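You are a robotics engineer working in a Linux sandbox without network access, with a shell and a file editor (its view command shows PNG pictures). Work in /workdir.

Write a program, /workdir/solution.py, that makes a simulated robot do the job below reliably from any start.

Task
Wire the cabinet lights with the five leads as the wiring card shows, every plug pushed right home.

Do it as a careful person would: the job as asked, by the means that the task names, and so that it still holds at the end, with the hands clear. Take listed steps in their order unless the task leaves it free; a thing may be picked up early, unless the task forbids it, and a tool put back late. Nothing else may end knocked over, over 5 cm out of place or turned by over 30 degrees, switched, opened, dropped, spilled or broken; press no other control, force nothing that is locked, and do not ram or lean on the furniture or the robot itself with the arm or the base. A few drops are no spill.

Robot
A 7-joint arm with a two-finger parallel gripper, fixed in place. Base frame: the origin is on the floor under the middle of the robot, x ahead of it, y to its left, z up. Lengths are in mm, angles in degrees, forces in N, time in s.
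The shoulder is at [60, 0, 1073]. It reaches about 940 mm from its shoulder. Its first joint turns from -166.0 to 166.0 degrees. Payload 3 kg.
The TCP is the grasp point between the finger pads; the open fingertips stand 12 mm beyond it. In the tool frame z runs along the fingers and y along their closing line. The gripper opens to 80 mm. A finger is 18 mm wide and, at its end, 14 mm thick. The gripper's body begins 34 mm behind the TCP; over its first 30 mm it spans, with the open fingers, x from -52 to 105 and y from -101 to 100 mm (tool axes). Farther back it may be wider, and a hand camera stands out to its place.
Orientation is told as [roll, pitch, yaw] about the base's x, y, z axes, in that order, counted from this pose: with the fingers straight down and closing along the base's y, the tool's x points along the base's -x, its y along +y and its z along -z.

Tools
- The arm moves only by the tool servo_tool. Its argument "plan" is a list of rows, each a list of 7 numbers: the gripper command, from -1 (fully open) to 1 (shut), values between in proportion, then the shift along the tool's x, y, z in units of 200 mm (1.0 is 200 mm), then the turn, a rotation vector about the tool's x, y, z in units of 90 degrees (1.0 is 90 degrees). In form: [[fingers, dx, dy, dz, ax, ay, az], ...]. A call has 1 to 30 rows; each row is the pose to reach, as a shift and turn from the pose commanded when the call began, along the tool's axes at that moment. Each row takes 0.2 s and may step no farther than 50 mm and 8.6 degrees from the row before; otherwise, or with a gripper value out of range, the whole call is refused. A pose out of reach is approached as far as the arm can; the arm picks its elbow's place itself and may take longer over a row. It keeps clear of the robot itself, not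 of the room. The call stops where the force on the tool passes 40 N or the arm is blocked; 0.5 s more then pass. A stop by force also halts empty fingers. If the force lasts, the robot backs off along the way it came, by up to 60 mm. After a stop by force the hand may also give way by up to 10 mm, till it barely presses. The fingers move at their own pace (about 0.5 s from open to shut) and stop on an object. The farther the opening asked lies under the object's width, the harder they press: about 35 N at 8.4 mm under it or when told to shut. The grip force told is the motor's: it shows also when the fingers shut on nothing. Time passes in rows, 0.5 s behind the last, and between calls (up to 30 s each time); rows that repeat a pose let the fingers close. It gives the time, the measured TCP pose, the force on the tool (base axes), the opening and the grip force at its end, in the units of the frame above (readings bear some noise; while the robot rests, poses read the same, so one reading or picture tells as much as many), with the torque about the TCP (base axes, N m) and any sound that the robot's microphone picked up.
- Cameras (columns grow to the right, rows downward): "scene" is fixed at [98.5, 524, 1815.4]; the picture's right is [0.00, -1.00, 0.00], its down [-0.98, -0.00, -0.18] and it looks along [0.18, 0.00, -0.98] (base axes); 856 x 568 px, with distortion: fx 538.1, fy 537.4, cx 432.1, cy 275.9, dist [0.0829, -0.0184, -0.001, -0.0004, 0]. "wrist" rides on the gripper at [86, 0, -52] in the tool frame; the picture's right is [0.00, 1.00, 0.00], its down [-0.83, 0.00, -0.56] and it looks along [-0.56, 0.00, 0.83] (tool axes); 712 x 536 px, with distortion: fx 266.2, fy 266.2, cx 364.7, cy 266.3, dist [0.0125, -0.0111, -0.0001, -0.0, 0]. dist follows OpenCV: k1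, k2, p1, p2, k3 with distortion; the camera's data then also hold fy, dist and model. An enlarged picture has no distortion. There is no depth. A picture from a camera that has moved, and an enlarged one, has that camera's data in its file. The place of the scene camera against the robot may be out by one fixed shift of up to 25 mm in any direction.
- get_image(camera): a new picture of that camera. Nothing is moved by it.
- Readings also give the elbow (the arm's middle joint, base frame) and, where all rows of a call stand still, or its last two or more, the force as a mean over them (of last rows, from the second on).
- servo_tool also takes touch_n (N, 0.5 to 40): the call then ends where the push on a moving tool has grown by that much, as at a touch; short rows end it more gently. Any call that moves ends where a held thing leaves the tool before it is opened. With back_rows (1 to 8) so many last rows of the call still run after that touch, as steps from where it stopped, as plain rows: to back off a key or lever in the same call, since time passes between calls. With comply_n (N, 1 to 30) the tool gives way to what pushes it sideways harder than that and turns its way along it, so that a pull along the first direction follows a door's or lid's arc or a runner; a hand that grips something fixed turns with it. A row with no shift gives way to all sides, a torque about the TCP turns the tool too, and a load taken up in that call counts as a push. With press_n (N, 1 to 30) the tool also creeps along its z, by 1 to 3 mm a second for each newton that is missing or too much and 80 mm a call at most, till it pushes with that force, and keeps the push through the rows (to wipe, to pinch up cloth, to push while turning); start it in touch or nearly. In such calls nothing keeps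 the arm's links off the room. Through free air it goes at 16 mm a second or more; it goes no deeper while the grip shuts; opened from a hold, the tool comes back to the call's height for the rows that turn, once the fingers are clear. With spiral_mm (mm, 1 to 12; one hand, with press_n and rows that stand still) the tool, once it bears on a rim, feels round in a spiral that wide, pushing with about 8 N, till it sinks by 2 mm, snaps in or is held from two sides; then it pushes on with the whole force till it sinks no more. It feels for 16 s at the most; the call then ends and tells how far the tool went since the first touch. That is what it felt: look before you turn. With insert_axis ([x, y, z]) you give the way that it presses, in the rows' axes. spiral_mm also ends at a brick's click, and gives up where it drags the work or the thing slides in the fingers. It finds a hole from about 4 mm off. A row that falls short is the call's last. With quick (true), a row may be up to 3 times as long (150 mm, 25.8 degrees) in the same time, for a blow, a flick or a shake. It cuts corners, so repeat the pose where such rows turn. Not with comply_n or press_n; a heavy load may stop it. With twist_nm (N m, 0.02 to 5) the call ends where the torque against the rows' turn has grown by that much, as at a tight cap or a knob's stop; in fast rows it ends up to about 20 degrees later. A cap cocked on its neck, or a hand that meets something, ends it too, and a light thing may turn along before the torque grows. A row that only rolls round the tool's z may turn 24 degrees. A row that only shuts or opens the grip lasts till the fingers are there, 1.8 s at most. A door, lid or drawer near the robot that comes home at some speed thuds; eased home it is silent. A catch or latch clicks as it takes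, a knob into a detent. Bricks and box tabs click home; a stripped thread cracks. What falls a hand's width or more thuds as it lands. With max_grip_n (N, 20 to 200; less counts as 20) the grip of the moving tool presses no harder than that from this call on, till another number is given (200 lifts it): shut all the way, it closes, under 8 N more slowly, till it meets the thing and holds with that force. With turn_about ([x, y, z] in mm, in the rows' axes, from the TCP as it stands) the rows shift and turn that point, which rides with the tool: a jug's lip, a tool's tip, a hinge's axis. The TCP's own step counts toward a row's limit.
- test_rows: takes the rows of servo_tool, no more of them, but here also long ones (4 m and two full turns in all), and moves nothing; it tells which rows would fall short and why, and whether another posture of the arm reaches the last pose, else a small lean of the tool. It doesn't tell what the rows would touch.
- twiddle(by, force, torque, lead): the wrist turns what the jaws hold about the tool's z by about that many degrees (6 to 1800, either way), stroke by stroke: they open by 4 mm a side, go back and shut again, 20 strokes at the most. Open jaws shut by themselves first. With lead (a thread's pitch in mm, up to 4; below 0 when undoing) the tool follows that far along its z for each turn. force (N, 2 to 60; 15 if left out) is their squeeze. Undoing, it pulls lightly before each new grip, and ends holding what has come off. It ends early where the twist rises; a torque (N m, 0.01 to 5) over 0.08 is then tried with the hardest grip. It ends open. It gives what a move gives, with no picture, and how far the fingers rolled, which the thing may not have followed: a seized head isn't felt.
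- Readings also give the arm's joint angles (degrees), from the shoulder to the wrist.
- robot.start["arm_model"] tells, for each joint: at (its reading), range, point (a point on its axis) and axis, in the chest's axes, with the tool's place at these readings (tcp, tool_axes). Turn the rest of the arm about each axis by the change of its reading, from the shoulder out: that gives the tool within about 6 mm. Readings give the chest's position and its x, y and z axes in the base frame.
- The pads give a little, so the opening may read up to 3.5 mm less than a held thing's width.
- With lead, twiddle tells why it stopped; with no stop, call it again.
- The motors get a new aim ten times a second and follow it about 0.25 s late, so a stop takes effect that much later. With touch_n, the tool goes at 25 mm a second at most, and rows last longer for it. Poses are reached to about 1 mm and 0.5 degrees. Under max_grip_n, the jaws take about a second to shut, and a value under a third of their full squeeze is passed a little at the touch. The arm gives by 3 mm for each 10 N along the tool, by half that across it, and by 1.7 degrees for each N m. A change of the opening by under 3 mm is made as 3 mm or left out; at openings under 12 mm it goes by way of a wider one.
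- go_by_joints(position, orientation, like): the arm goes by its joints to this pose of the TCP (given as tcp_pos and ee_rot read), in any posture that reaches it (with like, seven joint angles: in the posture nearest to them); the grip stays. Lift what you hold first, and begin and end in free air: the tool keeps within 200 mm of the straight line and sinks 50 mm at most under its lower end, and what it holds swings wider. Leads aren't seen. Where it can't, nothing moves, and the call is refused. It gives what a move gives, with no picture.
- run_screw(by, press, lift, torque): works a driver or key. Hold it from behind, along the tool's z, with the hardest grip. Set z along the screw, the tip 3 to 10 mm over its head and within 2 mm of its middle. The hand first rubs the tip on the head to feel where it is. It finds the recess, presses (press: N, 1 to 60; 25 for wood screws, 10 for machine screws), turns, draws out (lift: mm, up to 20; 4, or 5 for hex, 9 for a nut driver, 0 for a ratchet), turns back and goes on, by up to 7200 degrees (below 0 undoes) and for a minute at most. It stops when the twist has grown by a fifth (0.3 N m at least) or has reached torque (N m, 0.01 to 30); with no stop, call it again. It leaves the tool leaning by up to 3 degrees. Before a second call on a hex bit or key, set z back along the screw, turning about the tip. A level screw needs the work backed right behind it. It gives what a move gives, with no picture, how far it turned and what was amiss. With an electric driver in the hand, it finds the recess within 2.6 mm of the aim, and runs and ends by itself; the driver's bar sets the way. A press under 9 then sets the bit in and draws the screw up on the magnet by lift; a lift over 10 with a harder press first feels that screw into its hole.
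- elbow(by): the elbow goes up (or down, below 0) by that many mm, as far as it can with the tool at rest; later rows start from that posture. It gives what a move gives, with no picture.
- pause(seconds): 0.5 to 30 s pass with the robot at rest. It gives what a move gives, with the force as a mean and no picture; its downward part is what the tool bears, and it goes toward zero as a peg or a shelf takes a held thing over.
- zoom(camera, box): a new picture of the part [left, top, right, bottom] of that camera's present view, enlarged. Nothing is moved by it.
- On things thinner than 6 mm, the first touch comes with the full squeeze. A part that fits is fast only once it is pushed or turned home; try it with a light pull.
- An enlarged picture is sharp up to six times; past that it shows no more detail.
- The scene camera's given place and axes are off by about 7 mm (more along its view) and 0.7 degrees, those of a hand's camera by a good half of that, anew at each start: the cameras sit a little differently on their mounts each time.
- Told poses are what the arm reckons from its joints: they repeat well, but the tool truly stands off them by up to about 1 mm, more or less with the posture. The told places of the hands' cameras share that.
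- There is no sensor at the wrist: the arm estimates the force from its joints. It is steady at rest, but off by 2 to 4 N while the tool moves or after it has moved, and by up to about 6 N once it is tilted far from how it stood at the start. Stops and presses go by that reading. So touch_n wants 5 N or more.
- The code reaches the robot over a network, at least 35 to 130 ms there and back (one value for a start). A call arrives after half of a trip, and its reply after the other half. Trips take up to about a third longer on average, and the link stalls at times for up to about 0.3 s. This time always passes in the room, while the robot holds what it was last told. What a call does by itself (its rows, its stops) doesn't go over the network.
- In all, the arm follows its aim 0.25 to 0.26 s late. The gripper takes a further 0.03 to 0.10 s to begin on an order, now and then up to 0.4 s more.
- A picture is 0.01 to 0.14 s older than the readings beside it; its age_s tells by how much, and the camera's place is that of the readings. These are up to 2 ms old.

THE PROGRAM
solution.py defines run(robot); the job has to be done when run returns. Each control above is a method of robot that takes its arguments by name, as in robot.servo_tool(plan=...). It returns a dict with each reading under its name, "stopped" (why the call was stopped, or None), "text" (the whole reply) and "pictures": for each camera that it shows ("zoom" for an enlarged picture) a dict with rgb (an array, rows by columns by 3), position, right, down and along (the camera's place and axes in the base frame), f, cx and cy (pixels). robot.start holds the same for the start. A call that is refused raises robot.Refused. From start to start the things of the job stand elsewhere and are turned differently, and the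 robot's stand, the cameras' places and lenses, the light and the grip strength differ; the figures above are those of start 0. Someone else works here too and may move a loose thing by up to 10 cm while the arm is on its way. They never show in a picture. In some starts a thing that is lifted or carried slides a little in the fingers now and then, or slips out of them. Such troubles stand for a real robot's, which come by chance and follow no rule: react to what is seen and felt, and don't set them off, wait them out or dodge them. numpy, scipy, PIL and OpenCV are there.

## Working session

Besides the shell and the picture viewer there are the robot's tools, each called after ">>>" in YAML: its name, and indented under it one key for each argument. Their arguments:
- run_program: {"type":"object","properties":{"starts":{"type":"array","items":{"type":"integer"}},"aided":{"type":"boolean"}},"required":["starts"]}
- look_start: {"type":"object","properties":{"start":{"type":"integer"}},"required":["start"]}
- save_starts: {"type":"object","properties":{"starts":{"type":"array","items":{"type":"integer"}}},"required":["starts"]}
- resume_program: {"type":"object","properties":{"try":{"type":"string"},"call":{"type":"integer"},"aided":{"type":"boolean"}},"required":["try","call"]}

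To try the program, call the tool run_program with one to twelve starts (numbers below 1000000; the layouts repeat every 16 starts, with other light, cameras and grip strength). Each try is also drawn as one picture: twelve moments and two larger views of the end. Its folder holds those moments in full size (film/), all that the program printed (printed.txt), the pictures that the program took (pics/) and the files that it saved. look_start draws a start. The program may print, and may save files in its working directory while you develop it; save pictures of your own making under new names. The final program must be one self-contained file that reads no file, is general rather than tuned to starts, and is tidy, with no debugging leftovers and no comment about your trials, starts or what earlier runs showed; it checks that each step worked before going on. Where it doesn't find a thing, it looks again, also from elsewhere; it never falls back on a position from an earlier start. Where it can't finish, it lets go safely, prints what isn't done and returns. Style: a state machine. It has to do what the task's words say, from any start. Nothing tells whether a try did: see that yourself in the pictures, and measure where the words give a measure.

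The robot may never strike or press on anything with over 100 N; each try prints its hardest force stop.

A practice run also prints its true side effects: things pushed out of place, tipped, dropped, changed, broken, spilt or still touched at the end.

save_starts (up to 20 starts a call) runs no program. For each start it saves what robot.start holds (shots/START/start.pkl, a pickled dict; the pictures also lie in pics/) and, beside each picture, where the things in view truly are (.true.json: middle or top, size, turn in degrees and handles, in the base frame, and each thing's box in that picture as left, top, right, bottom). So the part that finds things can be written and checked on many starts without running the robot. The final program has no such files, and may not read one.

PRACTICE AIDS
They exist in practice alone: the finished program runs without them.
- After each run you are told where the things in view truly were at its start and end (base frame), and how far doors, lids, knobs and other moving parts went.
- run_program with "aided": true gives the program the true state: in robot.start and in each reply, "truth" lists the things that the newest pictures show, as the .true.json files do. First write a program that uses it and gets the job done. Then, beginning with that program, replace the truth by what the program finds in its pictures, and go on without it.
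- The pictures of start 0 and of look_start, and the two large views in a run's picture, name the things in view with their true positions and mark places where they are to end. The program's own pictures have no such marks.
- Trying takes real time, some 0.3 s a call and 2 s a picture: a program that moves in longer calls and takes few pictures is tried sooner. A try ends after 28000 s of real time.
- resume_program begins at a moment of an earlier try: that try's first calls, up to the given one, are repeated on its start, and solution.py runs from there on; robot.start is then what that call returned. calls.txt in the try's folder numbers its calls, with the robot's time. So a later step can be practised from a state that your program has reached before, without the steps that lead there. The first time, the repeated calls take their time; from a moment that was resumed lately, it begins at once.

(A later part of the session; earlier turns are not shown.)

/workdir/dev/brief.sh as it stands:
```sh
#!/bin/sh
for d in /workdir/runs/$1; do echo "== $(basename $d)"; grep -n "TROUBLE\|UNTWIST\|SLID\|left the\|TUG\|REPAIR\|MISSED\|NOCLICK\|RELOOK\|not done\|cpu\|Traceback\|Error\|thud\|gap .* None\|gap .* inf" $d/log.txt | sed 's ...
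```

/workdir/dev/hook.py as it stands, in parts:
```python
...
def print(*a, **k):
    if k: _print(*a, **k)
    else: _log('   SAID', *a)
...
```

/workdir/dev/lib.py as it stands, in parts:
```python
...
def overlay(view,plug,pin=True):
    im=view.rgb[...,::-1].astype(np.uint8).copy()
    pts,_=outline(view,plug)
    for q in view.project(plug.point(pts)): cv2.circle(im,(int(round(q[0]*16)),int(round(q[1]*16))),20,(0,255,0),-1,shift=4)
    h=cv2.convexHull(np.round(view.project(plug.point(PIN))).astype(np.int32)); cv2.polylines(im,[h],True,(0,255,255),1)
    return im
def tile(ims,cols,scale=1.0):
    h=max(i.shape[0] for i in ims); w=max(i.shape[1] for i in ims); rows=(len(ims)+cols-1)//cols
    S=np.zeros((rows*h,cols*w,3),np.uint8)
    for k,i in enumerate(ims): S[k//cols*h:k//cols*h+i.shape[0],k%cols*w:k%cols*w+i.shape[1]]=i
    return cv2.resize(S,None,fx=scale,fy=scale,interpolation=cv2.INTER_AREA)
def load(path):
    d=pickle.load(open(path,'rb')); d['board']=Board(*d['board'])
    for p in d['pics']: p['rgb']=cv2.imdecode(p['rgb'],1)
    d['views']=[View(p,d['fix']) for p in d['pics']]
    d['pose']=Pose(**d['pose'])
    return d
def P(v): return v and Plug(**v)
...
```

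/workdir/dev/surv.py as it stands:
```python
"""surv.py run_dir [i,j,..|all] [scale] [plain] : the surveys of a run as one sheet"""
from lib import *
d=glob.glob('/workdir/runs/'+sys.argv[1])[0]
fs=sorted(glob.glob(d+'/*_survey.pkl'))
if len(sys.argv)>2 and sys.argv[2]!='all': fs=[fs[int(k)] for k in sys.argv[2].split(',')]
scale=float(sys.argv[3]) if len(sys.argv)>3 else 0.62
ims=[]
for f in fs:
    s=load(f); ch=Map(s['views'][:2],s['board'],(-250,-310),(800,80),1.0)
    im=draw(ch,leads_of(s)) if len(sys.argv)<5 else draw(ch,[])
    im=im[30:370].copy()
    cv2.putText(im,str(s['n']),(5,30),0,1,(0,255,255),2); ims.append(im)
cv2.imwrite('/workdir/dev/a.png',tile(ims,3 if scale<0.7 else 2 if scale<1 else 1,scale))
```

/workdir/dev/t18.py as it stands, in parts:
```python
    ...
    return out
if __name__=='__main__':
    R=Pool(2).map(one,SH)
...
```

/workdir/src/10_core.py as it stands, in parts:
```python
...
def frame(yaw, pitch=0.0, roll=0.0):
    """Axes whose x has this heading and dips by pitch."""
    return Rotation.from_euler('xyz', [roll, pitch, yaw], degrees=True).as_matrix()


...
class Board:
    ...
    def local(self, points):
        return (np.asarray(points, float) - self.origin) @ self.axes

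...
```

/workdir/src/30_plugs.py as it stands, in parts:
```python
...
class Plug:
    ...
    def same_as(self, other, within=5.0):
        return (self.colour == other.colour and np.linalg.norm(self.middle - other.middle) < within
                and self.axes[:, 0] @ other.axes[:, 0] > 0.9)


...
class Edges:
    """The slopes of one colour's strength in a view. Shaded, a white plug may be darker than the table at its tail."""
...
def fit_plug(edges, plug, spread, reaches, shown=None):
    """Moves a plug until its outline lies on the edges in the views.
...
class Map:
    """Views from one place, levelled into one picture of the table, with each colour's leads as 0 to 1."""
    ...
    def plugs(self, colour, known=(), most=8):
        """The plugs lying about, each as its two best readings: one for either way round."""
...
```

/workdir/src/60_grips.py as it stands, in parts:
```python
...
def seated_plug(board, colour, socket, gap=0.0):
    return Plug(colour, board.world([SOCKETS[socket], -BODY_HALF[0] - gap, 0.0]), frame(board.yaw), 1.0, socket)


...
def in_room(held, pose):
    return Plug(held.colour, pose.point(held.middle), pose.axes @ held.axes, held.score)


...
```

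>>> run_program:
  starts: [50001,61234,72467,83700,94933,106166,117399,128632,139865,151098,162333,173567]

```text
start 50001: the program ran to its end; ended at 490 s after 265 calls; force stops 0; side effects: none; picture: runs/019_start50001/film.png
truly, at the start (base frame, mm): red lead middle [56.0, 684.0, 743.0]; red plug middle [120.0, 656.0, 747.0], turned -138.0 degrees; red plug middle [76.0, 618.0, 747.0], turned -138.0 degrees; blue lead middle [190.0, 565.0, 743.0]; blue plug middle [233.0, 511.0, 747.0], turned -167.0 degrees; blue plug middle [177.0, 497.0, 747.0], turned -167.0 degrees; white lead middle [278.0, 413.0, 743.0]; white plug middle [379.0, 397.0, 747.0], turned -116.0 degrees; white plug middle [354.0, 345.0, 747.0], turned -116.0 degrees; white lead middle [420.0, 368.0, 743.0]; white plug middle [498.0, 330.0, 747.0], turned -141.0 degrees; white plug middle [452.0, 294.0, 747.0], turned -141.0 degrees; white lead middle [618.0, 199.0, 743.0]; white plug middle [667.0, 109.0, 747.0], turned -168.0 degrees; white plug middle [610.0, 97.0, 747.0], turned -168.0 degrees
truly, at the end (base frame, mm): red lead middle [248.0, 538.0, 768.0]; red plug middle [263.0, 609.0, 773.0], turned -45.0 degrees; red plug middle [319.0, 553.0, 773.0], turned -45.0 degrees; blue lead middle [329.0, 454.0, 769.0]; blue plug middle [348.0, 524.0, 774.0], turned -45.0 degrees; blue plug middle [399.0, 473.0, 773.0], turned -45.0 degrees; white lead middle [416.0, 328.0, 757.0]; white plug middle [426.0, 446.0, 773.0], turned -45.0 degrees; white plug middle [535.0, 337.0, 773.0], turned -45.0 degrees; white lead middle [465.0, 299.0, 753.0]; white plug middle [453.0, 419.0, 773.0], turned -45.0 degrees; white plug middle [591.0, 281.0, 773.0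], turned -46.0 degrees; white lead middle [523.0, 275.0, 756.0]; white plug middle [480.0, 392.0, 773.0], turned -45.0 degrees; white plug middle [648.0, 224.0, 773.0], turned -45.0 degrees
seated 10 surveys 11 recover 0 real 754

start 61234: the program ran to its end; ended at 473 s after 263 calls; force stops 0; side effects: none; picture: runs/019_start61234/film.png
truly, at the start (base frame, mm): red lead middle [80.0, 776.0, 743.0]; red plug middle [143.0, 748.0, 747.0], turned -139.0 degrees; red plug middle [100.0, 710.0, 747.0], turned -138.0 degrees; blue lead middle [212.0, 679.0, 743.0]; blue plug middle [262.0, 630.0, 747.0], turned -159.0 degrees; blue plug middle [208.0, 609.0, 747.0], turned -159.0 degrees; white lead middle [270.0, 567.0, 743.0]; white plug middle [363.0, 537.0, 747.0], turned -120.0 degrees; white plug middle [334.0, 487.0, 747.0], turned -120.0 degrees; white lead middle [367.0, 337.0, 743.0]; white plug middle [462.0, 299.0, 747.0], turned -128.0 degrees; white plug middle [426.0, 254.0, 747.0], turned -128.0 degrees; white lead middle [601.0, 293.0, 743.0]; white plug middle [658.0, 207.0, 747.0], turned -164.0 degrees; white plug middle [602.0, 192.0, 747.0], turned -164.0 degrees
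truly, at the end (base frame, mm): red lead middle [248.0, 609.0, 766.0]; red plug middle [263.0, 680.0, 772.0], turned -45.0 degrees; red plug middle [319.0, 623.0, 773.0], turned -45.0 degrees; blue lead middle [341.0, 523.0, 759.0]; blue plug middle [348.0, 595.0, 773.0], turned 172.0 degrees; blue plug middle [399.0, 544.0, 773.0], turned -45.0 degrees; white lead middle [489.0, 404.0, 773.0]; white plug middle [592.0, 351.0, 773.0], turned -45.0 degrees; white plug middle [453.0, 490.0, 773.0], turned -45.0 degrees; white lead middle [417.0, 399.0, 756.0]; white plug middle [426.0, 517.0, 773.0], turned -45.0 degrees; white plug middle [535.0, 408.0, 773.0], turned -45.0 degrees; white lead middle [512.0, 327.0, 760.0]; white plug middle [480.0, 463.0, 773.0], turned -44.0 degrees; white plug middle [648.0, 295.0, 773.0], turned -45.0 degrees
seated 10 surveys 11 recover 0 real 755

start 72467: the program ran to its end; ended at 476 s after 264 calls; force stops 0; side effects: none; picture: runs/019_start72467/film.png
truly, at the start (base frame, mm): red lead middle [72.0, 519.0, 743.0]; red plug middle [140.0, 506.0, 747.0], turned -126.0 degrees; red plug middle [107.0, 458.0, 747.0], turned -125.0 degrees; blue lead middle [193.0, 546.0, 743.0]; blue plug middle [253.0, 511.0, 747.0], turned -145.0 degrees; blue plug middle [205.0, 478.0, 747.0], turned -145.0 degrees; white lead middle [308.0, 437.0, 743.0]; white plug middle [393.0, 379.0, 747.0], turned -141.0 degrees; white plug middle [348.0, 343.0, 747.0], turned -141.0 degrees; white lead middle [482.0, 320.0, 743.0]; white plug middle [554.0, 248.0, 747.0], turned -152.0 degrees; white plug middle [503.0, 221.0, 747.0], turned -152.0 degrees; white lead middle [680.0, 77.0, 743.0]; white plug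 middle [780.0, 95.0, 747.0], turned -97.0 degrees; white plug middle [773.0, 37.0, 747.0], turned -97.0 degrees
truly, at the end (base frame, mm): red lead middle [283.0, 502.0, 768.0]; red plug middle [298.0, 574.0, 773.0], turned -45.0 degrees; red plug middle [355.0, 517.0, 773.0], turned -45.0 degrees; blue lead middle [365.0, 419.0, 768.0]; blue plug middle [383.0, 489.0, 773.0], turned -45.0 degrees; blue plug middle [435.0, 438.0, 773.0], turned -45.0 degrees; white lead middle [450.0, 296.0, 756.0]; white plug middle [462.0, 411.0, 773.0], turned -45.0 degrees; white plug middle [570.0, 302.0, 773.0], turned -45.0 degrees; white lead middle [498.0, 256.0, 756.0]; white plug middle [488.0, 384.0, 773.0], turned -45.0 degrees; white plug middle [627.0, 245.0, 773.0], turned -45.0 degrees; white lead middle [548.0, 221.0, 760.0]; white plug middle [515.0, 357.0, 773.0], turned -45.0 degrees; white plug middle [684.0, 189.0, 773.0], turned -45.0 degrees
seated 10 surveys 11 recover 0 real 752

start 83700: the program ran to its end; ended at 459 s after 254 calls; force stops 0; side effects: none; picture: runs/019_start83700/film.png
truly, at the start (base frame, mm): red lead middle [38.0, 768.0, 743.0]; red plug middle [105.0, 751.0, 747.0], turned -129.0 degrees; red plug middle [69.0, 706.0, 747.0], turned -129.0 degrees; blue lead middle [204.0, 566.0, 743.0]; blue plug middle [273.0, 569.0, 747.0], turned -112.0 degrees; blue plug middle [252.0, 515.0, 747.0], turned -112.0 degrees; white lead middle [326.0, 593.0, 743.0]; white plug middle [403.0, 525.0, 747.0], turned -148.0 degrees; white plug middle [354.0, 495.0, 747.0], turned -148.0 degrees; white lead middle [341.0, 387.0, 743.0]; white plug middle [443.0, 389.0, 747.0], turned -105.0 degrees; white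 plug middle [428.0, 333.0, 747.0], turned -105.0 degrees; white lead middle [721.0, 312.0, 743.0]; white plug middle [822.0, 292.0, 747.0], turned -155.0 degrees; white plug middle [769.0, 268.0, 747.0], turned -155.0 degrees
truly, at the end (base frame, mm): red lead middle [248.0, 679.0, 766.0]; red plug middle [263.0, 751.0, 773.0], turned -45.0 degrees; red plug middle [319.0, 694.0, 773.0], turned -45.0 degrees; blue lead middle [329.0, 596.0, 767.0]; blue plug middle [348.0, 666.0, 773.0], turned -45.0 degrees; blue plug middle [399.0, 614.0, 773.0], turned -45.0 degrees; white lead middle [415.0, 472.0, 756.0]; white plug middle [426.0, 587.0, 773.0], turned -45.0 degrees; white plug middle [535.0, 479.0, 773.0], turned -45.0 degrees; white lead middle [513.0, 398.0, 755.0]; white plug middle [480.0, 534.0, 773.0], turned -44.0 degrees; white plug middle [648.0, 365.0, 773.0], turned -46.0 degrees; white lead middle [491.0, 450.0, 769.0]; white plug middle [453.0, 561.0, 773.0], turned -45.0 degrees; white plug middle [591.0, 422.0, 773.0], turned -46.0 degrees
seated 10 surveys 11 recover 0 real 739

start 94933: the program ran to its end; ended at 478 s after 263 calls; force stops 0; side effects: none; picture: runs/019_start94933/film.png
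truly, at the start (base frame, mm): red lead middle [92.0, 773.0, 743.0]; red plug middle [160.0, 759.0, 747.0], turned -126.0 degrees; red plug middle [126.0, 712.0, 747.0], turned -126.0 degrees; blue lead middle [182.0, 570.0, 743.0]; blue plug middle [250.0, 556.0, 747.0], turned -127.0 degrees; blue plug middle [215.0, 509.0, 747.0], turned -127.0 degrees; white lead middle [283.0, 633.0, 743.0]; white plug middle [381.0, 605.0, 747.0], turned -123.0 degrees; white plug middle [349.0, 556.0, 747.0], turned -123.0 degrees; white lead middle [364.0, 393.0, 743.0]; white plug middle [465.0, 411.0, 747.0], turned -96.0 degrees; white plug middle [458.0, 354.0, 747.0], turned -96.0 degrees; white lead middle [716.0, 286.0, 743.0]; white plug middle [799.0, 218.0, 747.0], turned -168.0 degrees; white plug middle [742.0, 206.0, 747.0], turned -168.0 degrees
truly, at the end (base frame, mm): red lead middle [283.0, 644.0, 767.0]; red plug middle [298.0, 715.0, 773.0], turned -45.0 degrees; red plug middle [355.0, 659.0, 773.0], turned -45.0 degrees; blue lead middle [377.0, 565.0, 769.0]; blue plug middle [383.0, 630.0, 773.0], turned -45.0 degrees; blue plug middle [435.0, 579.0, 773.0], turned -45.0 degrees; white lead middle [452.0, 434.0, 757.0]; white plug middle [461.0, 552.0, 773.0], turned -45.0 degrees; white plug middle [570.0, 443.0, 773.0], turned -45.0 degrees; white lead middle [498.0, 397.0, 756.0]; white plug middle [488.0, 525.0, 773.0], turned -44.0 degrees; white plug middle [627.0, 387.0, 773.0], turned -45.0 degrees; white lead middle [553.0, 361.0, 760.0]; white plug middle [515.0, 498.0, 773.0], turned -45.0 degrees; white plug middle [683.0, 330.0, 773.0], turned -45.0 degrees
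seated 10 surveys 11 recover 0 real 742

start 106166: the program ran to its end; ended at 457 s after 264 calls; force stops 0; side effects: none; picture: runs/019_start106166/film.png
truly, at the start (base frame, mm): red lead middle [117.0, 645.0, 743.0]; red plug middle [186.0, 645.0, 747.0], turned -115.0 degrees; red plug middle [162.0, 592.0, 747.0], turned -115.0 degrees; blue lead middle [253.0, 490.0, 743.0]; blue plug middle [319.0, 467.0, 747.0], turned -135.0 degrees; blue plug middle [278.0, 425.0, 747.0], turned -135.0 degrees; white lead middle [359.0, 483.0, 743.0]; white plug middle [435.0, 414.0, 747.0], turned -149.0 degrees; white plug middle [385.0, 384.0, 747.0], turned -149.0 degrees; white lead middle [385.0, 320.0, 743.0]; white plug middle [485.0, 303.0, 747.0], turned -117.0 degrees; white plug middle [459.0, 251.0, 747.0], turned -117.0 degrees; white lead middle [612.0, 90.0, 743.0]; white plug middle [710.0, 62.0, 747.0], turned -123.0 degrees; white plug middle [679.0, 13.0, 747.0], turned -123.0 degrees
truly, at the end (base frame, mm): red lead middle [318.0, 538.0, 768.0]; red plug middle [334.0, 609.0, 773.0], turned -45.0 degrees; red plug middle [390.0, 553.0, 773.0], turned -45.0 degrees; blue lead middle [400.0, 454.0, 768.0]; blue plug middle [418.0, 524.0, 773.0], turned -45.0 degrees; blue plug middle [470.0, 473.0, 773.0], turned -45.0 degrees; white lead middle [485.0, 331.0, 756.0]; white plug middle [497.0, 446.0, 773.0], turned -45.0 degrees; white plug middle [606.0, 337.0, 773.0], turned -45.0 degrees; white lead middle [534.0, 291.0, 756.0]; white plug middle [524.0, 419.0, 773.0], turned -45.0 degrees; white plug middle [662.0, 281.0, 773.0], turned -45.0 degrees; white lead middle [583.0, 257.0, 759.0]; white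 plug middle [551.0, 392.0, 773.0], turned -45.0 degrees; white plug middle [719.0, 224.0, 773.0], turned -45.0 degrees
seated 10 surveys 11 recover 0 real 735

start 117399: the program ran to its end; ended at 470 s after 260 calls; force stops 0; side effects: none; picture: runs/019_start117399/film.png
truly, at the start (base frame, mm): red lead middle [59.0, 559.0, 743.0]; red plug middle [128.0, 552.0, 747.0], turned -121.0 degrees; red plug middle [98.0, 502.0, 747.0], turned -121.0 degrees; blue lead middle [153.0, 376.0, 743.0]; blue plug middle [220.0, 358.0, 747.0], turned -130.0 degrees; blue plug middle [183.0, 313.0, 747.0], turned -130.0 degrees; white lead middle [305.0, 460.0, 743.0]; white plug middle [374.0, 381.0, 747.0], turned -161.0 degrees; white plug middle [319.0, 362.0, 747.0], turned -161.0 degrees; white lead middle [435.0, 248.0, 743.0]; white plug middle [503.0, 172.0, 747.0], turned -155.0 degrees; white plug middle [450.0, 147.0, 747.0], turned -155.0 degrees; white lead middle [476.0, 26.0, 743.0]; white plug middle [578.0, 32.0, 747.0], turned -103.0 degrees; white plug middle [564.0, -25.0, 747.0], turned -103.0 degrees
truly, at the end (base frame, mm): red lead middle [248.0, 467.0, 767.0]; red plug middle [263.0, 539.0, 773.0], turned -45.0 degrees; red plug middle [319.0, 482.0, 773.0], turned -45.0 degrees; blue lead middle [329.0, 384.0, 768.0]; blue plug middle [348.0, 454.0, 773.0], turned -45.0 degrees; blue plug middle [399.0, 402.0, 773.0], turned -45.0 degrees; white lead middle [419.0, 255.0, 757.0]; white plug middle [426.0, 375.0, 773.0], turned -45.0 degrees; white plug middle [535.0, 266.0, 773.0], turned -45.0 degrees; white lead middle [463.0, 220.0, 756.0]; white plug middle [453.0, 348.0, 773.0], turned -45.0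 degrees; white plug middle [591.0, 210.0, 773.0], turned -46.0 degrees; white lead middle [512.0, 186.0, 760.0]; white plug middle [480.0, 322.0, 773.0], turned -45.0 degrees; white plug middle [648.0, 153.0, 773.0], turned -45.0 degrees
seated 10 surveys 11 recover 0 real 723

start 128632: the program ran to its end; ended at 449 s after 251 calls; force stops 0; side effects: none; picture: runs/019_start128632/film.png
truly, at the start (base frame, mm): red lead middle [88.0, 662.0, 743.0]; red plug middle [151.0, 633.0, 747.0], turned -139.0 degrees; red plug middle [107.0, 595.0, 747.0], turned -139.0 degrees; blue lead middle [247.0, 479.0, 743.0]; blue plug middle [314.0, 457.0, 747.0], turned -133.0 degrees; blue plug middle [274.0, 415.0, 747.0], turned -133.0 degrees; white lead middle [335.0, 496.0, 743.0]; white plug middle [414.0, 435.0, 747.0], turned -141.0 degrees; white plug middle [369.0, 398.0, 747.0], turned -141.0 degrees; white lead middle [452.0, 283.0, 743.0]; white plug middle [554.0, 290.0, 747.0], turned -103.0 degrees; white plug middle [541.0, 233.0, 747.0], turned -103.0 degrees; white lead middle [691.0, 190.0, 743.0]; white plug middle [793.0, 197.0, 747.0], turned -103.0 degrees; white plug middle [780.0, 141.0, 747.0], turned -103.0 degrees
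truly, at the end (base frame, mm): red lead middle [283.0, 573.0, 767.0]; red plug middle [298.0, 645.0, 773.0], turned -45.0 degrees; red plug middle [355.0, 588.0, 773.0], turned -45.0 degrees; blue lead middle [365.0, 490.0, 768.0]; blue plug middle [383.0, 560.0, 773.0], turned -45.0 degrees; blue plug middle [435.0, 508.0, 773.0], turned -45.0 degrees; white lead middle [448.0, 369.0, 756.0]; white plug middle [462.0, 481.0, 773.0], turned -45.0 degrees; white plug middle [570.0, 372.0, 773.0], turned -45.0 degrees; white lead middle [499.0, 326.0, 756.0]; white plug middle [488.0, 454.0, 773.0], turned -45.0 degrees; white plug middle [627.0, 316.0, 773.0], turned -45.0 degrees; white lead middle [548.0, 292.0, 760.0]; white plug middle [515.0, 427.0, 773.0], turned -45.0 degrees; white plug middle [684.0, 259.0, 773.0], turned -45.0 degrees
seated 10 surveys 11 recover 0 real 703

start 139865: the program ran to its end; ended at 523 s after 282 calls; force stops 0; side effects: none; picture: runs/019_start139865/film.png
truly, at the start (base frame, mm): red lead middle [81.0, 626.0, 743.0]; red plug middle [147.0, 605.0, 747.0], turned -133.0 degrees; red plug middle [107.0, 562.0, 747.0], turned -133.0 degrees; blue lead middle [255.0, 492.0, 743.0]; blue plug middle [319.0, 464.0, 747.0], turned -139.0 degrees; blue plug middle [275.0, 425.0, 747.0], turned -139.0 degrees; white lead middle [328.0, 521.0, 743.0]; white plug middle [419.0, 475.0, 747.0], turned -134.0 degrees; white plug middle [379.0, 433.0, 747.0], turned -134.0 degrees; white lead middle [470.0, 284.0, 743.0]; white plug middle [572.0, 285.0, 747.0], turned -106.0 degrees; white plug middle [556.0, 230.0, 747.0], turned -106.0 degrees; white lead middle [765.0, 211.0, 744.0]; white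 plug middle [855.0, 194.0, 747.0], turned -168.0 degrees; white plug middle [798.0, 182.0, 747.0], turned -168.0 degrees
truly, at the end (base frame, mm): red lead middle [283.0, 573.0, 769.0]; red plug middle [298.0, 645.0, 773.0], turned -45.0 degrees; red plug middle [355.0, 588.0, 773.0], turned -45.0 degrees; blue lead middle [365.0, 490.0, 768.0]; blue plug middle [383.0, 560.0, 773.0], turned -45.0 degrees; blue plug middle [434.0, 508.0, 773.0], turned -45.0 degrees; white lead middle [469.0, 372.0, 760.0]; white plug middle [462.0, 481.0, 773.0], turned -45.0 degrees; white plug middle [570.0, 372.0, 772.0], turned -45.0 degrees; white lead middle [498.0, 327.0, 755.0]; white plug middle [488.0, 454.0, 773.0], turned -44.0 degrees; white plug middle [627.0, 316.0, 773.0], turned -45.0 degrees; white lead middle [557.0, 293.0, 759.0]; white plug middle [515.0, 428.0, 773.0], turned -45.0 degrees; white plug middle [684.0, 259.0, 773.0], turned -45.0 degrees
seated 10 surveys 13 recover 0 real 810

start 151098: the program ran to its end; ended at 498 s after 269 calls; force stops 0; side effects: none; picture: runs/019_start151098/film.png
truly, at the start (base frame, mm): red lead middle [215.0, 769.0, 743.0]; red plug middle [268.0, 725.0, 747.0], turned -155.0 degrees; red plug middle [216.0, 700.0, 747.0], turned -155.0 degrees; blue lead middle [257.0, 492.0, 743.0]; blue plug middle [325.0, 477.0, 747.0], turned -127.0 degrees; blue plug middle [289.0, 431.0, 747.0], turned -127.0 degrees; white lead middle [399.0, 564.0, 743.0]; white plug middle [475.0, 496.0, 747.0], turned -149.0 degrees; white plug middle [425.0, 466.0, 747.0], turned -149.0 degrees; white lead middle [554.0, 392.0, 743.0]; white plug middle [602.0, 302.0, 747.0], turned -169.0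 degrees; white plug middle [545.0, 291.0, 747.0], turned -169.0 degrees; white lead middle [672.0, 244.0, 743.0]; white plug middle [769.0, 212.0, 747.0], turned -125.0 degrees; white plug middle [735.0, 164.0, 747.0], turned -125.0 degrees
truly, at the end (base frame, mm): red lead middle [373.0, 574.0, 760.0]; red plug middle [369.0, 645.0, 773.0], turned 135.0 degrees; red plug middle [425.0, 588.0, 773.0], turned -46.0 degrees; blue lead middle [435.0, 490.0, 768.0]; blue plug middle [454.0, 560.0, 773.0], turned -45.0 degrees; blue plug middle [505.0, 508.0, 773.0], turned -45.0 degrees; white lead middle [590.0, 336.0, 762.0]; white plug middle [559.0, 454.0, 773.0], turned -45.0 degrees; white plug middle [698.0, 316.0, 774.0], turned -45.0 degrees; white lead middle [519.0, 369.0, 756.0]; white plug middle [532.0, 481.0, 773.0], turned -45.0 degrees; white plug middle [641.0, 372.0, 773.0], turned -45.0 degrees; white lead middle [634.0, 325.0, 769.0]; white plug middle [586.0, 427.0, 773.0], turned -44.0 degrees; white plug middle [754.0, 260.0, 773.0], turned -46.0 degrees
seated 10 surveys 12 recover 0 real 805

start 162333: the program ran to its end; ended at 488 s after 267 calls; force stops 0; side effects: none; picture: runs/019_start162333/film.png
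truly, at the start (base frame, mm): red lead middle [203.0, 793.0, 743.0]; red plug middle [256.0, 749.0, 747.0], turned -155.0 degrees; red plug middle [204.0, 724.0, 747.0], turned -155.0 degrees; blue lead middle [288.0, 675.0, 743.0]; blue plug middle [357.0, 684.0, 747.0], turned -108.0 degrees; blue plug middle [339.0, 629.0, 747.0], turned -108.0 degrees; white lead middle [383.0, 573.0, 743.0]; white plug middle [484.0, 560.0, 747.0], turned -114.0 degrees; white plug middle [461.0, 507.0, 747.0], turned -114.0 degrees; white lead middle [545.0, 443.0, 743.0]; white plug middle [602.0, 359.0, 747.0], turned -163.0 degrees; white plug middle [547.0, 342.0, 747.0], turned -163.0 degrees; white lead middle [788.0, 285.0, 743.0]; white plug middle [888.0, 281.0, 747.0], turned -156.0 degrees; white plug middle [835.0, 257.0, 747.0], turned -156.0 degrees
truly, at the end (base frame, mm): red lead middle [353.0, 644.0, 768.0]; red plug middle [369.0, 715.0, 773.0], turned -45.0 degrees; red plug middle [425.0, 659.0, 773.0], turned -45.0 degrees; blue lead middle [435.0, 560.0, 769.0]; blue plug middle [454.0, 630.0, 773.0], turned -45.0 degrees; blue plug middle [505.0, 579.0, 773.0], turned -45.0 degrees; white lead middle [523.0, 434.0, 755.0]; white plug middle [532.0, 552.0, 772.0], turned -45.0 degrees; white plug middle [641.0, 443.0, 773.0], turned -45.0 degrees; white lead middle [569.0, 397.0, 756.0]; white plug middle [559.0, 525.0, 773.0], turned -45.0 degrees; white plug middle [698.0, 387.0, 773.0], turned -45.0 degrees; white lead middle [634.0, 362.0, 763.0]; white plug middle [586.0, 498.0, 773.0], turned -45.0 degrees; white plug middle [754.0, 330.0, 773.0], turned -45.0 degrees
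seated 10 surveys 12 recover 0 real 744

start 173567: the program ran to its end; ended at 666 s after 352 calls; force stops 0; side effects: none; picture: runs/019_start173567/film.png
truly, at the start (base frame, mm): red lead middle [59.0, 550.0, 743.0]; red plug middle [128.0, 546.0, 747.0], turned -118.0 degrees; red plug middle [100.0, 494.0, 747.0], turned -118.0 degrees; blue lead middle [250.0, 512.0, 743.0]; blue plug middle [313.0, 483.0, 747.0], turned -139.0 degrees; blue plug middle [269.0, 445.0, 747.0], turned -139.0 degrees; white lead middle [331.0, 441.0, 743.0]; white plug middle [417.0, 394.0, 747.0], turned -128.0 degrees; white plug middle [381.0, 348.0, 747.0], turned -128.0 degrees; white lead middle [357.0, 267.0, 743.0]; white plug middle [439.0, 206.0, 747.0], turned -143.0 degrees; white plug middle [392.0, 172.0, 747.0], turned -143.0 degrees; white lead middle [481.0, 161.0, 743.0]; white plug middle [539.0, 108.0, 747.0], turned -122.0 degrees; white plug middle [508.0, 59.0, 747.0], turned -122.0 degrees
truly, at the end (base frame, mm): red lead middle [247.0, 537.0, 770.0]; red plug middle [263.0, 609.0, 774.0], turned -45.0 degrees; red plug middle [319.0, 553.0, 774.0], turned -45.0 degrees; blue lead middle [388.0, 427.0, 764.0]; blue plug middle [366.0, 355.0, 749.0], turned -150.0 degrees; blue plug middle [399.0, 473.0, 774.0], turned -45.0 degrees; white lead middle [411.0, 337.0, 754.0]; white plug middle [426.0, 446.0, 773.0], turned -44.0 degrees; white plug middle [535.0, 337.0, 773.0], turned -46.0 degrees; white lead middle [462.0, 293.0, 759.0]; white plug middle [453.0, 419.0, 773.0], turned -45.0 degrees; white plug middle [592.0, 281.0, 773.0], turned -45.0 degrees; white lead middle [510.0, 263.0, 757.0]; white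 plug middle [480.0, 392.0, 773.0], turned -45.0 degrees; white plug middle [648.0, 224.0, 773.0], turned -45.0 degrees
seated 9 surveys 19 recover 1 real 1055
```

```bash
cd /workdir; grep -n "TROUBLE\|TUG\|REPAIR\|NOCLICK\|RELOOK\|not done\|Error\|step \|gap .* None\|gap .* inf" runs/019_start173567/log.txt | sed 's/Trouble//; s/the force on the tool changed by as much as was asked.*/touch/; s/  */ /g' | cut -c1-130; ls runs/019_start173567/*_survey.pkl | xargs -n1 basename | cut -c1-4 | tr '\n' ' '; cd dev; python surv.py 019_start173567 0,1,2,3,4,5,6,7,8,9,10,11,12,13,14,15,16,18 0.48
```

```text
13: step w[550.3, -171.0, -26.0] h11 d0 s0.88 -> splitter C [[447.0, -115.0, 0.5]] c24.8
37: step w[500.8, -163.1, -26.0] h19 d0 s0.89 -> light C [] c0.0
59: step w[261.3, -55.3, -26.0] h7 d0 s0.82 -> splitter A [] c16.7
81: step w[268.3, -112.6, -26.0] h11 d0 s0.84 -> light A [] c0.0
109: TUG blue [[146.0, -130.0, 0.0], [56.0, -130.0, 0.0]] c3.5
117: step w[409.7, -176.0, -26.0] h0 d0 s0.92 -> splitter B [[409.0, -190.0, 1.0]] c13.4
154: TROUBLE back_out ('the pin does not go in')
164: TUG white [[267.0, -164.0, 0.0], [207.0, -194.0, 50.0]] c5.9
172: step b[91.1, -113.7, -26.0] h-112 d0 s0.93 -> splitter IN [[123.0, -190.0, 0.0]] c11.3
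193: step r[-51.3, -153.2, -26.0] h19 d0 s0.89 -> driver OUT [[-70.0, -190.0, 1.0]] c4.9
214: step r[90.1, -106.7, -26.0] h23 d0 s0.87 -> dimmer IN [] c0.0
234: TUG white [[227.0, -183.0, 0.0], [167.0, -153.0, 0.0]] c2.0
241: TUG white [[172.0, -158.0, 0.0], [142.0, -188.0, 0.0]] c2.0
248: step w[382.0, -198.8, -26.0] h15 d0 s0.89 -> light B [[395.0, -190.0, 1.0]] c2.6
269: TUG white [[298.0, -176.0, 0.0], [268.0, -176.0, 0.0]] c1.9
276: TUG white [[384.0, -176.0, 0.0], [354.0, -146.0, 0.0]] c2.6
283: step w[211.8, -121.6, -26.0] h165 d-0 s0.90 -> splitter B [] c0.0
310: SAID not done: dimmer OUT has no plug
0022 0044 0065 0086 0112 0125 0167 0181 0204 0226 0247 0260 0273 0294 0307 0320 0342 0346 0350 
```

View /workdir/dev/a.png

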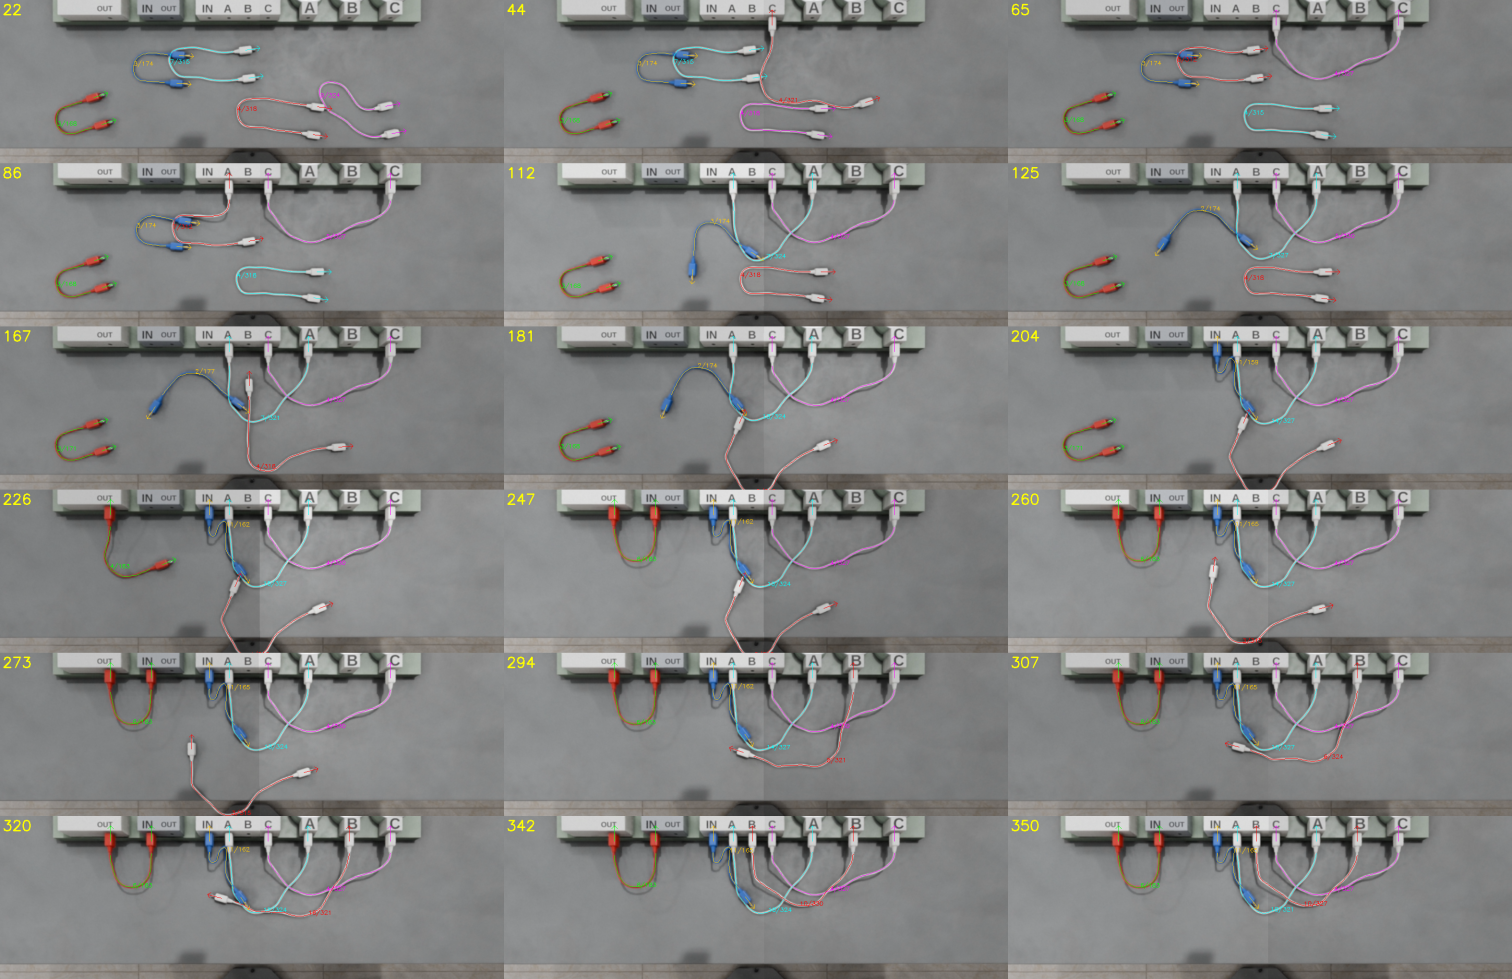

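```bash
cd /workdir && sed -n '119,154p' runs/019_start173567/log.txt | sed 's/stopped=stopped in//; s/  */ /g' | cut -c1-190; cd dev; python - <<'E'
from lib import *
ims=[]
for f in sorted(glob.glob('/workdir/runs/019_start173567/*_a*.pkl')):
    s=load(f)
    if 125<s['n']<165:
        im=overlay(s['views'][-1],P(s['plug']) if 'plug' in s else in_room(P(s['held']),s['pose'])); cv2.putText(im,str(s['n']),(5,40),0,1.5,(0,255,255),3); ims.append(im)
cv2.imwrite('a.png',tile(ims[:6],3,0.6))
E
```

```text
 plug w[406.5, -177.0, -23.1] h2 d8 s0.75
#130 t=241 [-17.0, 21.0, 38.0, 148.0, -42.0, 20.0, 103.0] pick
 width 12.9 yaw -43 lean [0.0, 0.0, 0.0]
#133 t=245 carry
#134 t=259 align
 held [-1.7, 0.0, 9.3] tip[-24.5, 0.0, 12.4] rot[0.0, 8.0, 0.0] s0.75 seen [-1.8, 0.2, 9.8] tip[-24.4, 0.1, 14.1] rot[-0.0, 11.0, -0.0] s0.83 SLID
 width 12.9 F [-0.1, 0.9, 0.2] roll 0 hole [1.0, -0.0, -0.6]
#135 t=259 [-2.0, 41.0, 43.0, 126.0, -64.0, 28.0, 46.0] enter
 #137 row 8: touch heard=None F=[0.2, -0.9, 0.4] w=12.9
 depth 0.8 False F [0.8, -0.5, 0.4] MISSED 
#137 t=263 back_out
#139 t=265 align
 held [-1.8, 0.2, 9.8] tip[-24.4, 0.1, 14.1] rot[-0.0, 11.0, -0.0] s0.83 seen [1.1, -0.1, 9.6] tip[-21.7, -0.2, 12.6] rot[0.0, 8.0, -0.0] s1.00 SLID
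 width 12.9 F [-0.2, -0.4, 0.3] roll 0 hole [0.8, -0.0, -0.2]
#140 t=265 [-0.0, 40.0, 40.0, 127.0, -68.0, 24.0, 49.0] enter
 #142 row 6: touch heard=None F=[0.5, -0.7, -1.0] w=12.9
 #143 stopped=None heard=None F=[5.5, -17.1, -2.6] w=12.9
 depth 0.3 False F [16.0, -8.2, -2.6] MISSED 
#143 t=286 back_out
#146 t=290 align
 held [1.1, -0.1, 9.6] tip[-21.7, -0.2, 12.6] rot[0.0, 8.0, -0.0] s1.00 seen [1.1, -0.2, 10.5] tip[-21.7, -0.4, 13.9] rot[0.0, 8.0, -0.0] s1.00
 width 12.9 F [-0.3, -0.7, -0.9] roll 0 hole [0.9, -0.0, -0.6]
#147 t=290 [0.0, 39.0, 41.0, 126.0, -61.0, 27.0, 44.0] enter
 #149 row 6: touch heard=None F=[0.9, -0.5, 0.8] w=12.9
 #150 row 3: it sank and bears again, or is held from two sides heard=None F=[-0.1, -0.7, -0.3] w=12.9
 depth 0.4 False F [0.4, -0.6, -0.3] MISSED 
#150 t=301 back_out
#152 t=304 align
 held [1.1, -0.2, 10.5] tip[-21.7, -0.4, 13.9] rot[0.0, 8.0, -0.0] s1.00 seen [0.7, -0.3, 11.0] tip[-22.1, -0.5, 14.5] rot[0.0, 9.0, -0.0] s1.00
 width 12.9 F [0.7, 0.0, -0.1] roll 0 hole [1.0, -0.0, -0.7]
#153 t=304 [2.0, 39.0, 40.0, 127.0, -61.0, 25.0, 44.0] enter
 #155 row 6: touch heard=None F=[0.9, -0.8, -1.2] w=12.9
 #156 row 3: it sank and bears again, or is held from two sides heard=None F=[0.0, -0.8, -2.1] w=12.9
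 depth 0.6 False F [0.6, -0.6, -2.1] MISSED 
#156 t=315 back_out
 TROUBLE back_out Trouble('the pin does not go in')
```

View /workdir/dev/a.png

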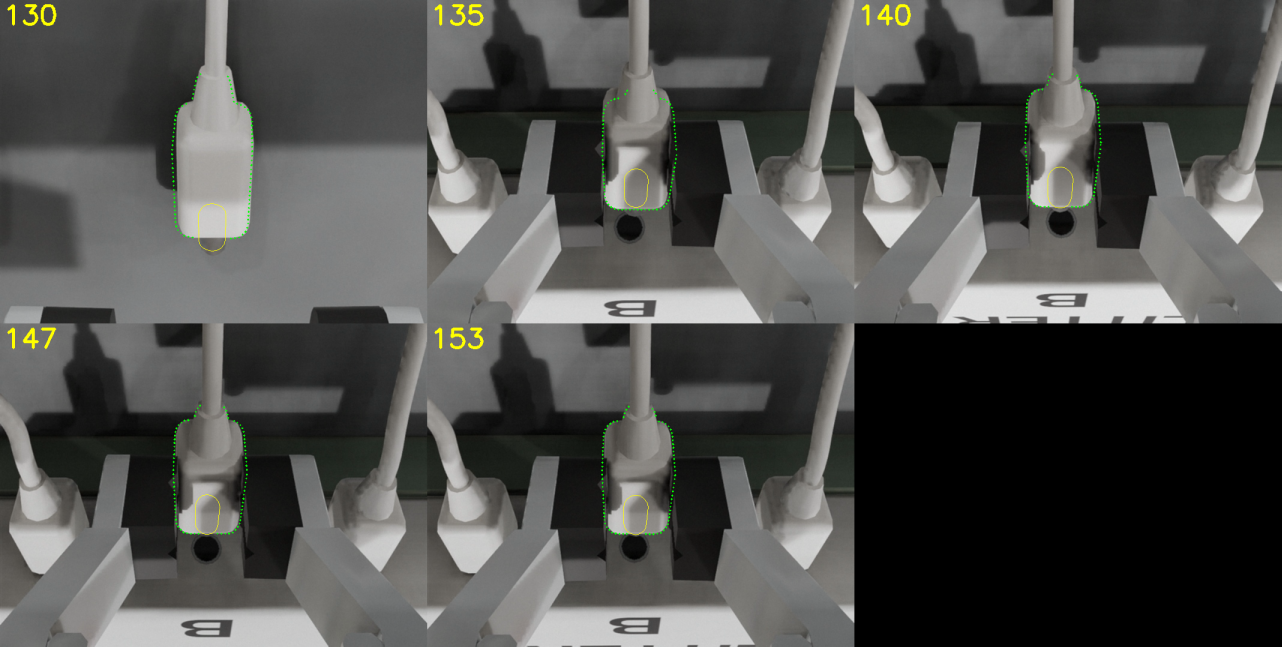

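```bash
cd /workdir/dev && cat > t19.py <<'E'
from lib import *
from multiprocessing import Pool
cv2.setNumThreads(1)
R5=(2.5,2,1.5,1,0.7)
def one(f):
    s=load(f); old=P(s['plug']); b=s['board']
    if len(s['views'])<2: return None
    x,y,_=b.local(old.middle)
    near=Map(s['views'][:1],b,(x-65,y-65),(x+65,y+65),0.5).plugs(old.colour,[seated_plug(b,c,k) for k,c in s['seated'].items()],3)
    found=[p for pair in near for p in pair if p.score>pair[0].score-0.15 and p.same_as(old,14.0)]
    if not found: return None
    E=[Edges(v,old.colour,old.middle) for v in s['views'][:2]]
    lying=fit_plug(E,found[0],(3,3,0.4,1,0.7,6),R5)
    fits={'old':fit_plug(E,old,(0.01,)*6,(0.7,)),'flat':lying,'flat+':fit_plug(E,lying,(3,3,4,15,10,6),(1,0.7)),'free':fit_plug(E,found[0],(3,3,4,15,10,6),R5)}
    return f[14:].replace('_approach.pkl',''),{k:(round(p.score,2),round(float(b.local(p.middle)[2])+26,1),round(p.dip),round(float(p.breadth),1)) for k,p in fits.items()}
if __name__=='__main__':
    R=[r for r in Pool(2).map(one,sorted(glob.glob('/workdir/runs/01[2389]_*/*_approach.pkl'))) if r]
    pickle.dump(R,open('/tmp/t19.pkl','wb'))
    print(len(R))
    for k in R[0][1]:
        a=np.array([r[1][k] for r in R]); print(k,'score pct',np.percentile(a[:,0],[0,2,10,50]),'z',np.percentile(a[:,1],[2,50,98]),'dip',np.percentile(a[:,2],[2,50,98]))
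    for n,r in R:
        if min(v[0] for v in r.values())<0.86 or abs(r['old'][2])>3 or abs(r['old'][1])>1.7: print(n,*[f'{k}{list(v)}' for k,v in r.items()])
E
time python t19.py
```

```text
341
old score pct [0.75 0.93 0.98 1.  ] z [-1.92 -0.2   1.74] dip [-3.   0.   5.2]
flat score pct [0.34  0.856 0.96  1.   ] z [-0.7 -0.1  0.3] dip [0. 0. 0.]
flat+ score pct [0.38  0.918 0.97  1.   ] z [-1.8 -0.2  1.2] dip [-2.2  0.   3.2]
free score pct [0.45  0.918 0.98  1.   ] z [-2.02 -0.3   1.72] dip [-3.   0.   4.2]
012_start1/0189 old[1.0, -2.0, -3, 14.1] flat[1.0, -0.5, 0, 14.0] flat+[1.0, -1.9, -3, 14.2] free[1.0, -2.1, -3, 14.1]
012_start12/0103 old[1.0, 1.9, 6, 14.0] flat[0.98, 0.3, 0, 14.0] flat+[1.0, 1.4, 5, 14.0] free[1.0, 1.8, 6, 14.0]
012_start15/0205 old[1.0, -1.8, -3, 14.0] flat[1.0, -0.6, 0, 14.0] flat+[1.0, -1.7, -2, 14.0] free[1.0, -1.8, -3, 14.0]
012_start9/0185 old[1.0, -1.9, -3, 14.0] flat[1.0, -0.8, 0, 14.0] flat+[1.0, -1.9, -3, 14.0] free[1.0, -2.0, -3, 14.0]
013_start10014/0182 old[0.98, -3.4, -7, 14.5] flat[0.84, -0.5, 0, 14.2] flat+[0.99, -3.2, -6, 14.4] free[0.99, -3.5, -7, 14.5]
013_start10014/0203 old[1.0, -2.1, -2, 14.4] flat[0.86, -0.7, 0, 14.1] flat+[0.97, -1.7, -2, 14.2] free[1.0, -2.1, -2, 14.4]
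013_start6006/0159 old[0.98, 1.0, 4, 14.1] flat[1.0, 0.1, 0, 14.0] flat+[1.0, 1.0, 4, 14.1] free[0.99, 1.0, 4, 14.1]
018_start200/0086 old[0.98, -1.6, -4, 14.1] flat[1.0, -0.1, 0, 14.0] flat+[0.99, -0.9, -2, 14.1] free[0.98, -1.3, -2, 14.1]
018_start200/0124 old[1.0, -2.5, -3, 14.1] flat[1.0, -0.8, 0, 14.2] flat+[1.0, -2.3, -2, 14.1] free[1.0, -2.7, -3, 14.1]
018_start2002/0203 old[1.0, -1.8, -2, 14.2] flat[0.98, -0.6, 0, 14.1] flat+[1.0, -1.7, -2, 14.2] free[1.0, -1.7, -2, 14.2]
018_start202/0146 old[0.95, 4.3, 9, 17.4] flat[0.34, 0.0, 0, 14.0] flat+[0.38, 1.5, 4, 14.1] free[0.95, 3.9, 9, 17.4]
018_start202/0253 old[0.99, 4.1, 6, 17.4] flat[0.36, 0.1, 0, 14.0] flat+[0.43, 2.5, 5, 14.2] free[0.46, 4.4, 8, 14.6]
018_start202/0267 old[0.92, 5.4, 8, 17.3] flat[0.35, 0.1, 0, 14.0] flat+[0.42, 2.7, 6, 14.0] free[0.45, 5.4, 8, 14.5]
018_start202/0323 old[0.99, 2.3, 7, 15.2] flat[0.63, 0.0, 0, 14.1] flat+[0.98, 2.1, 7, 15.0] free[0.99, 2.4, 7, 15.2]
018_start202/0448 old[1.0, 0.4, 6, 14.1] flat[0.95, -0.3, 0, 14.0] flat+[0.99, -0.4, 2, 14.0] free[1.0, 0.1, 5, 14.1]
018_start203/0217 old[1.0, -1.9, -3, 14.1] flat[1.0, -0.8, 0, 14.0] flat+[1.0, -1.7, -2, 14.1] free[1.0, -1.9, -3, 14.1]
019_start139865/0230 old[1.0, -2.4, -4, 14.3] flat[0.99, -0.6, 0, 14.1] flat+[1.0, -2.3, -4, 14.1] free[1.0, -2.4, -4, 14.3]
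019_start151098/0106 old[0.86, -0.5, 0, 14.0] flat[0.86, -0.2, 0, 14.0] flat+[0.85, -0.5, 0, 14.0] free[0.86, -0.5, 0, 14.0]
019_start173567/0130 old[0.75, 2.9, 8, 14.4] flat[0.73, 0.1, 0, 14.0] flat+[0.73, 1.0, 2, 14.1] free[0.76, 3.4, 9, 14.2]
019_start173567/0209 old[1.0, -2.8, -4, 14.1] flat[1.0, -0.8, 0, 14.0] flat+[1.0, -2.5, -3, 14.0] free[1.0, -2.8, -4, 14.1]
019_start50001/0232 old[1.0, 2.0, 1, 15.5] flat[0.77, 0.2, 0, 14.1] flat+[0.95, 1.1, -1, 15.2] free[1.0, 1.9, 0, 15.6]
019_start61234/0209 old[0.93, 0.7, 5, 14.3] flat[0.93, -0.2, 0, 14.0] flat+[0.93, 0.5, 4, 14.2] free[0.95, 0.6, 4, 14.3]
019_start72467/0168 old[1.0, -2.0, -2, 14.4] flat[0.95, -0.8, 0, 14.0] flat+[1.0, -1.8, -1, 14.4] free[1.0, -2.2, -2, 14.4]
019_start83700/0154 old[1.0, -1.9, -2, 14.0] flat[1.0, -0.7, 0, 14.0] flat+[1.0, -1.8, -2, 14.1] free[1.0, -2.0, -2, 14.1]
real	2m5.306s
user	4m4.477s
sys	0m2.006s
```

```bash
cd /workdir/dev && python - <<'E'
from lib import *
ims=[]
for f in ('019_start173567/0130','019_start151098/0106'):
    s=load(f'/workdir/runs/{f}_approach.pkl'); old=P(s['plug']); b=s['board']
    g=Plug(old.colour,[*old.middle[:2],b.table+7],frame(old.yaw))
    for v in s['views'][:2]:
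        p=fit_plug([Edges(v,old.colour,old.middle)],g,(3,3,0.4,1,0.7,6),(4,2.5,2,1.5,1,0.7))
        print(f,b.local(p.middle).round(1),round(p.yaw,1),round(p.score,2),'eye',b.local(v.eye).round(1),'age',v.picture.get('age_s'))
        ims.append(overlay(v,p))
cv2.imwrite('a.png',tile(ims,4,0.5))
E
sed -n 125,131p ../runs/019_start173567/calls.txt; grep -h "lead c.*w\[4[01]" ../runs/019_start173567/log.txt | sed -n 1,8p | cut -c1-120
```

```text
019_start173567/0130 [ 409.  -177.2  -25.8] -43.9 1.0 eye [ 316.6 -178.8  133.6] age 0.109
019_start173567/0130 [ 408.7 -176.6  -26. ] -43.8 1.0 eye [ 315.4 -181.8   79.4] age 0.11
019_start151098/0106 [571.8 -54.3 -26.1] -36.1 0.86 eye [485.1 -70.5 131.9] age 0.048
019_start151098/0106 [571.6 -54.4 -26.1] -36.0 0.85 eye [484.1 -69.1  76. ] age 0.044
125 229.2 s zoom
126 235.0 s servo_tool
127 238.8 s servo_tool
128 238.9 s zoom
129 240.9 s servo_tool
130 241.0 s zoom
131 242.1 s servo_tool
   lead c4 L318 w[409.7, -172.0, -26.0] h-8 d0 s0.80 | w[400.8, -229.4, -26.0] h-7 d0 s0.88
   lead c5 L318 w[401.8, -229.4, -26.0] h-7 d0 s0.91 | w[408.8, -176.0, -26.0] h0 d0 s0.81
   lead c5 L315 w[401.8, -229.4, -26.0] h-7 d0 s0.91 | w[408.8, -175.0, -26.0] h0 d0 s0.87
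   lead c4 L318 w[401.8, -229.4, -26.0] h-7 d0 s0.89 | w[408.8, -176.0, -26.0] h0 d0 s0.88
   lead c4 L318 w[401.8, -229.4, -26.0] h-7 d0 s0.90 | w[408.8, -176.0, -26.0] h0 d0 s0.89
   lead c5 L318 w[409.7, -176.0, -26.0] h0 d0 s0.92 | w[401.8, -230.4, -26.0] h-7 d0 s0.89
   lead c4 L315 w[240.5, -151.3, -26.0] h67 d-0 s0.80 | w[414.7, -196.8, -26.0] h22 d0 s0.92
   lead c4 L315 w[414.7, -196.8, -26.0] h22 d0 s0.92 | w[240.6, -151.2, -26.0] h67 d-0 s0.88
```

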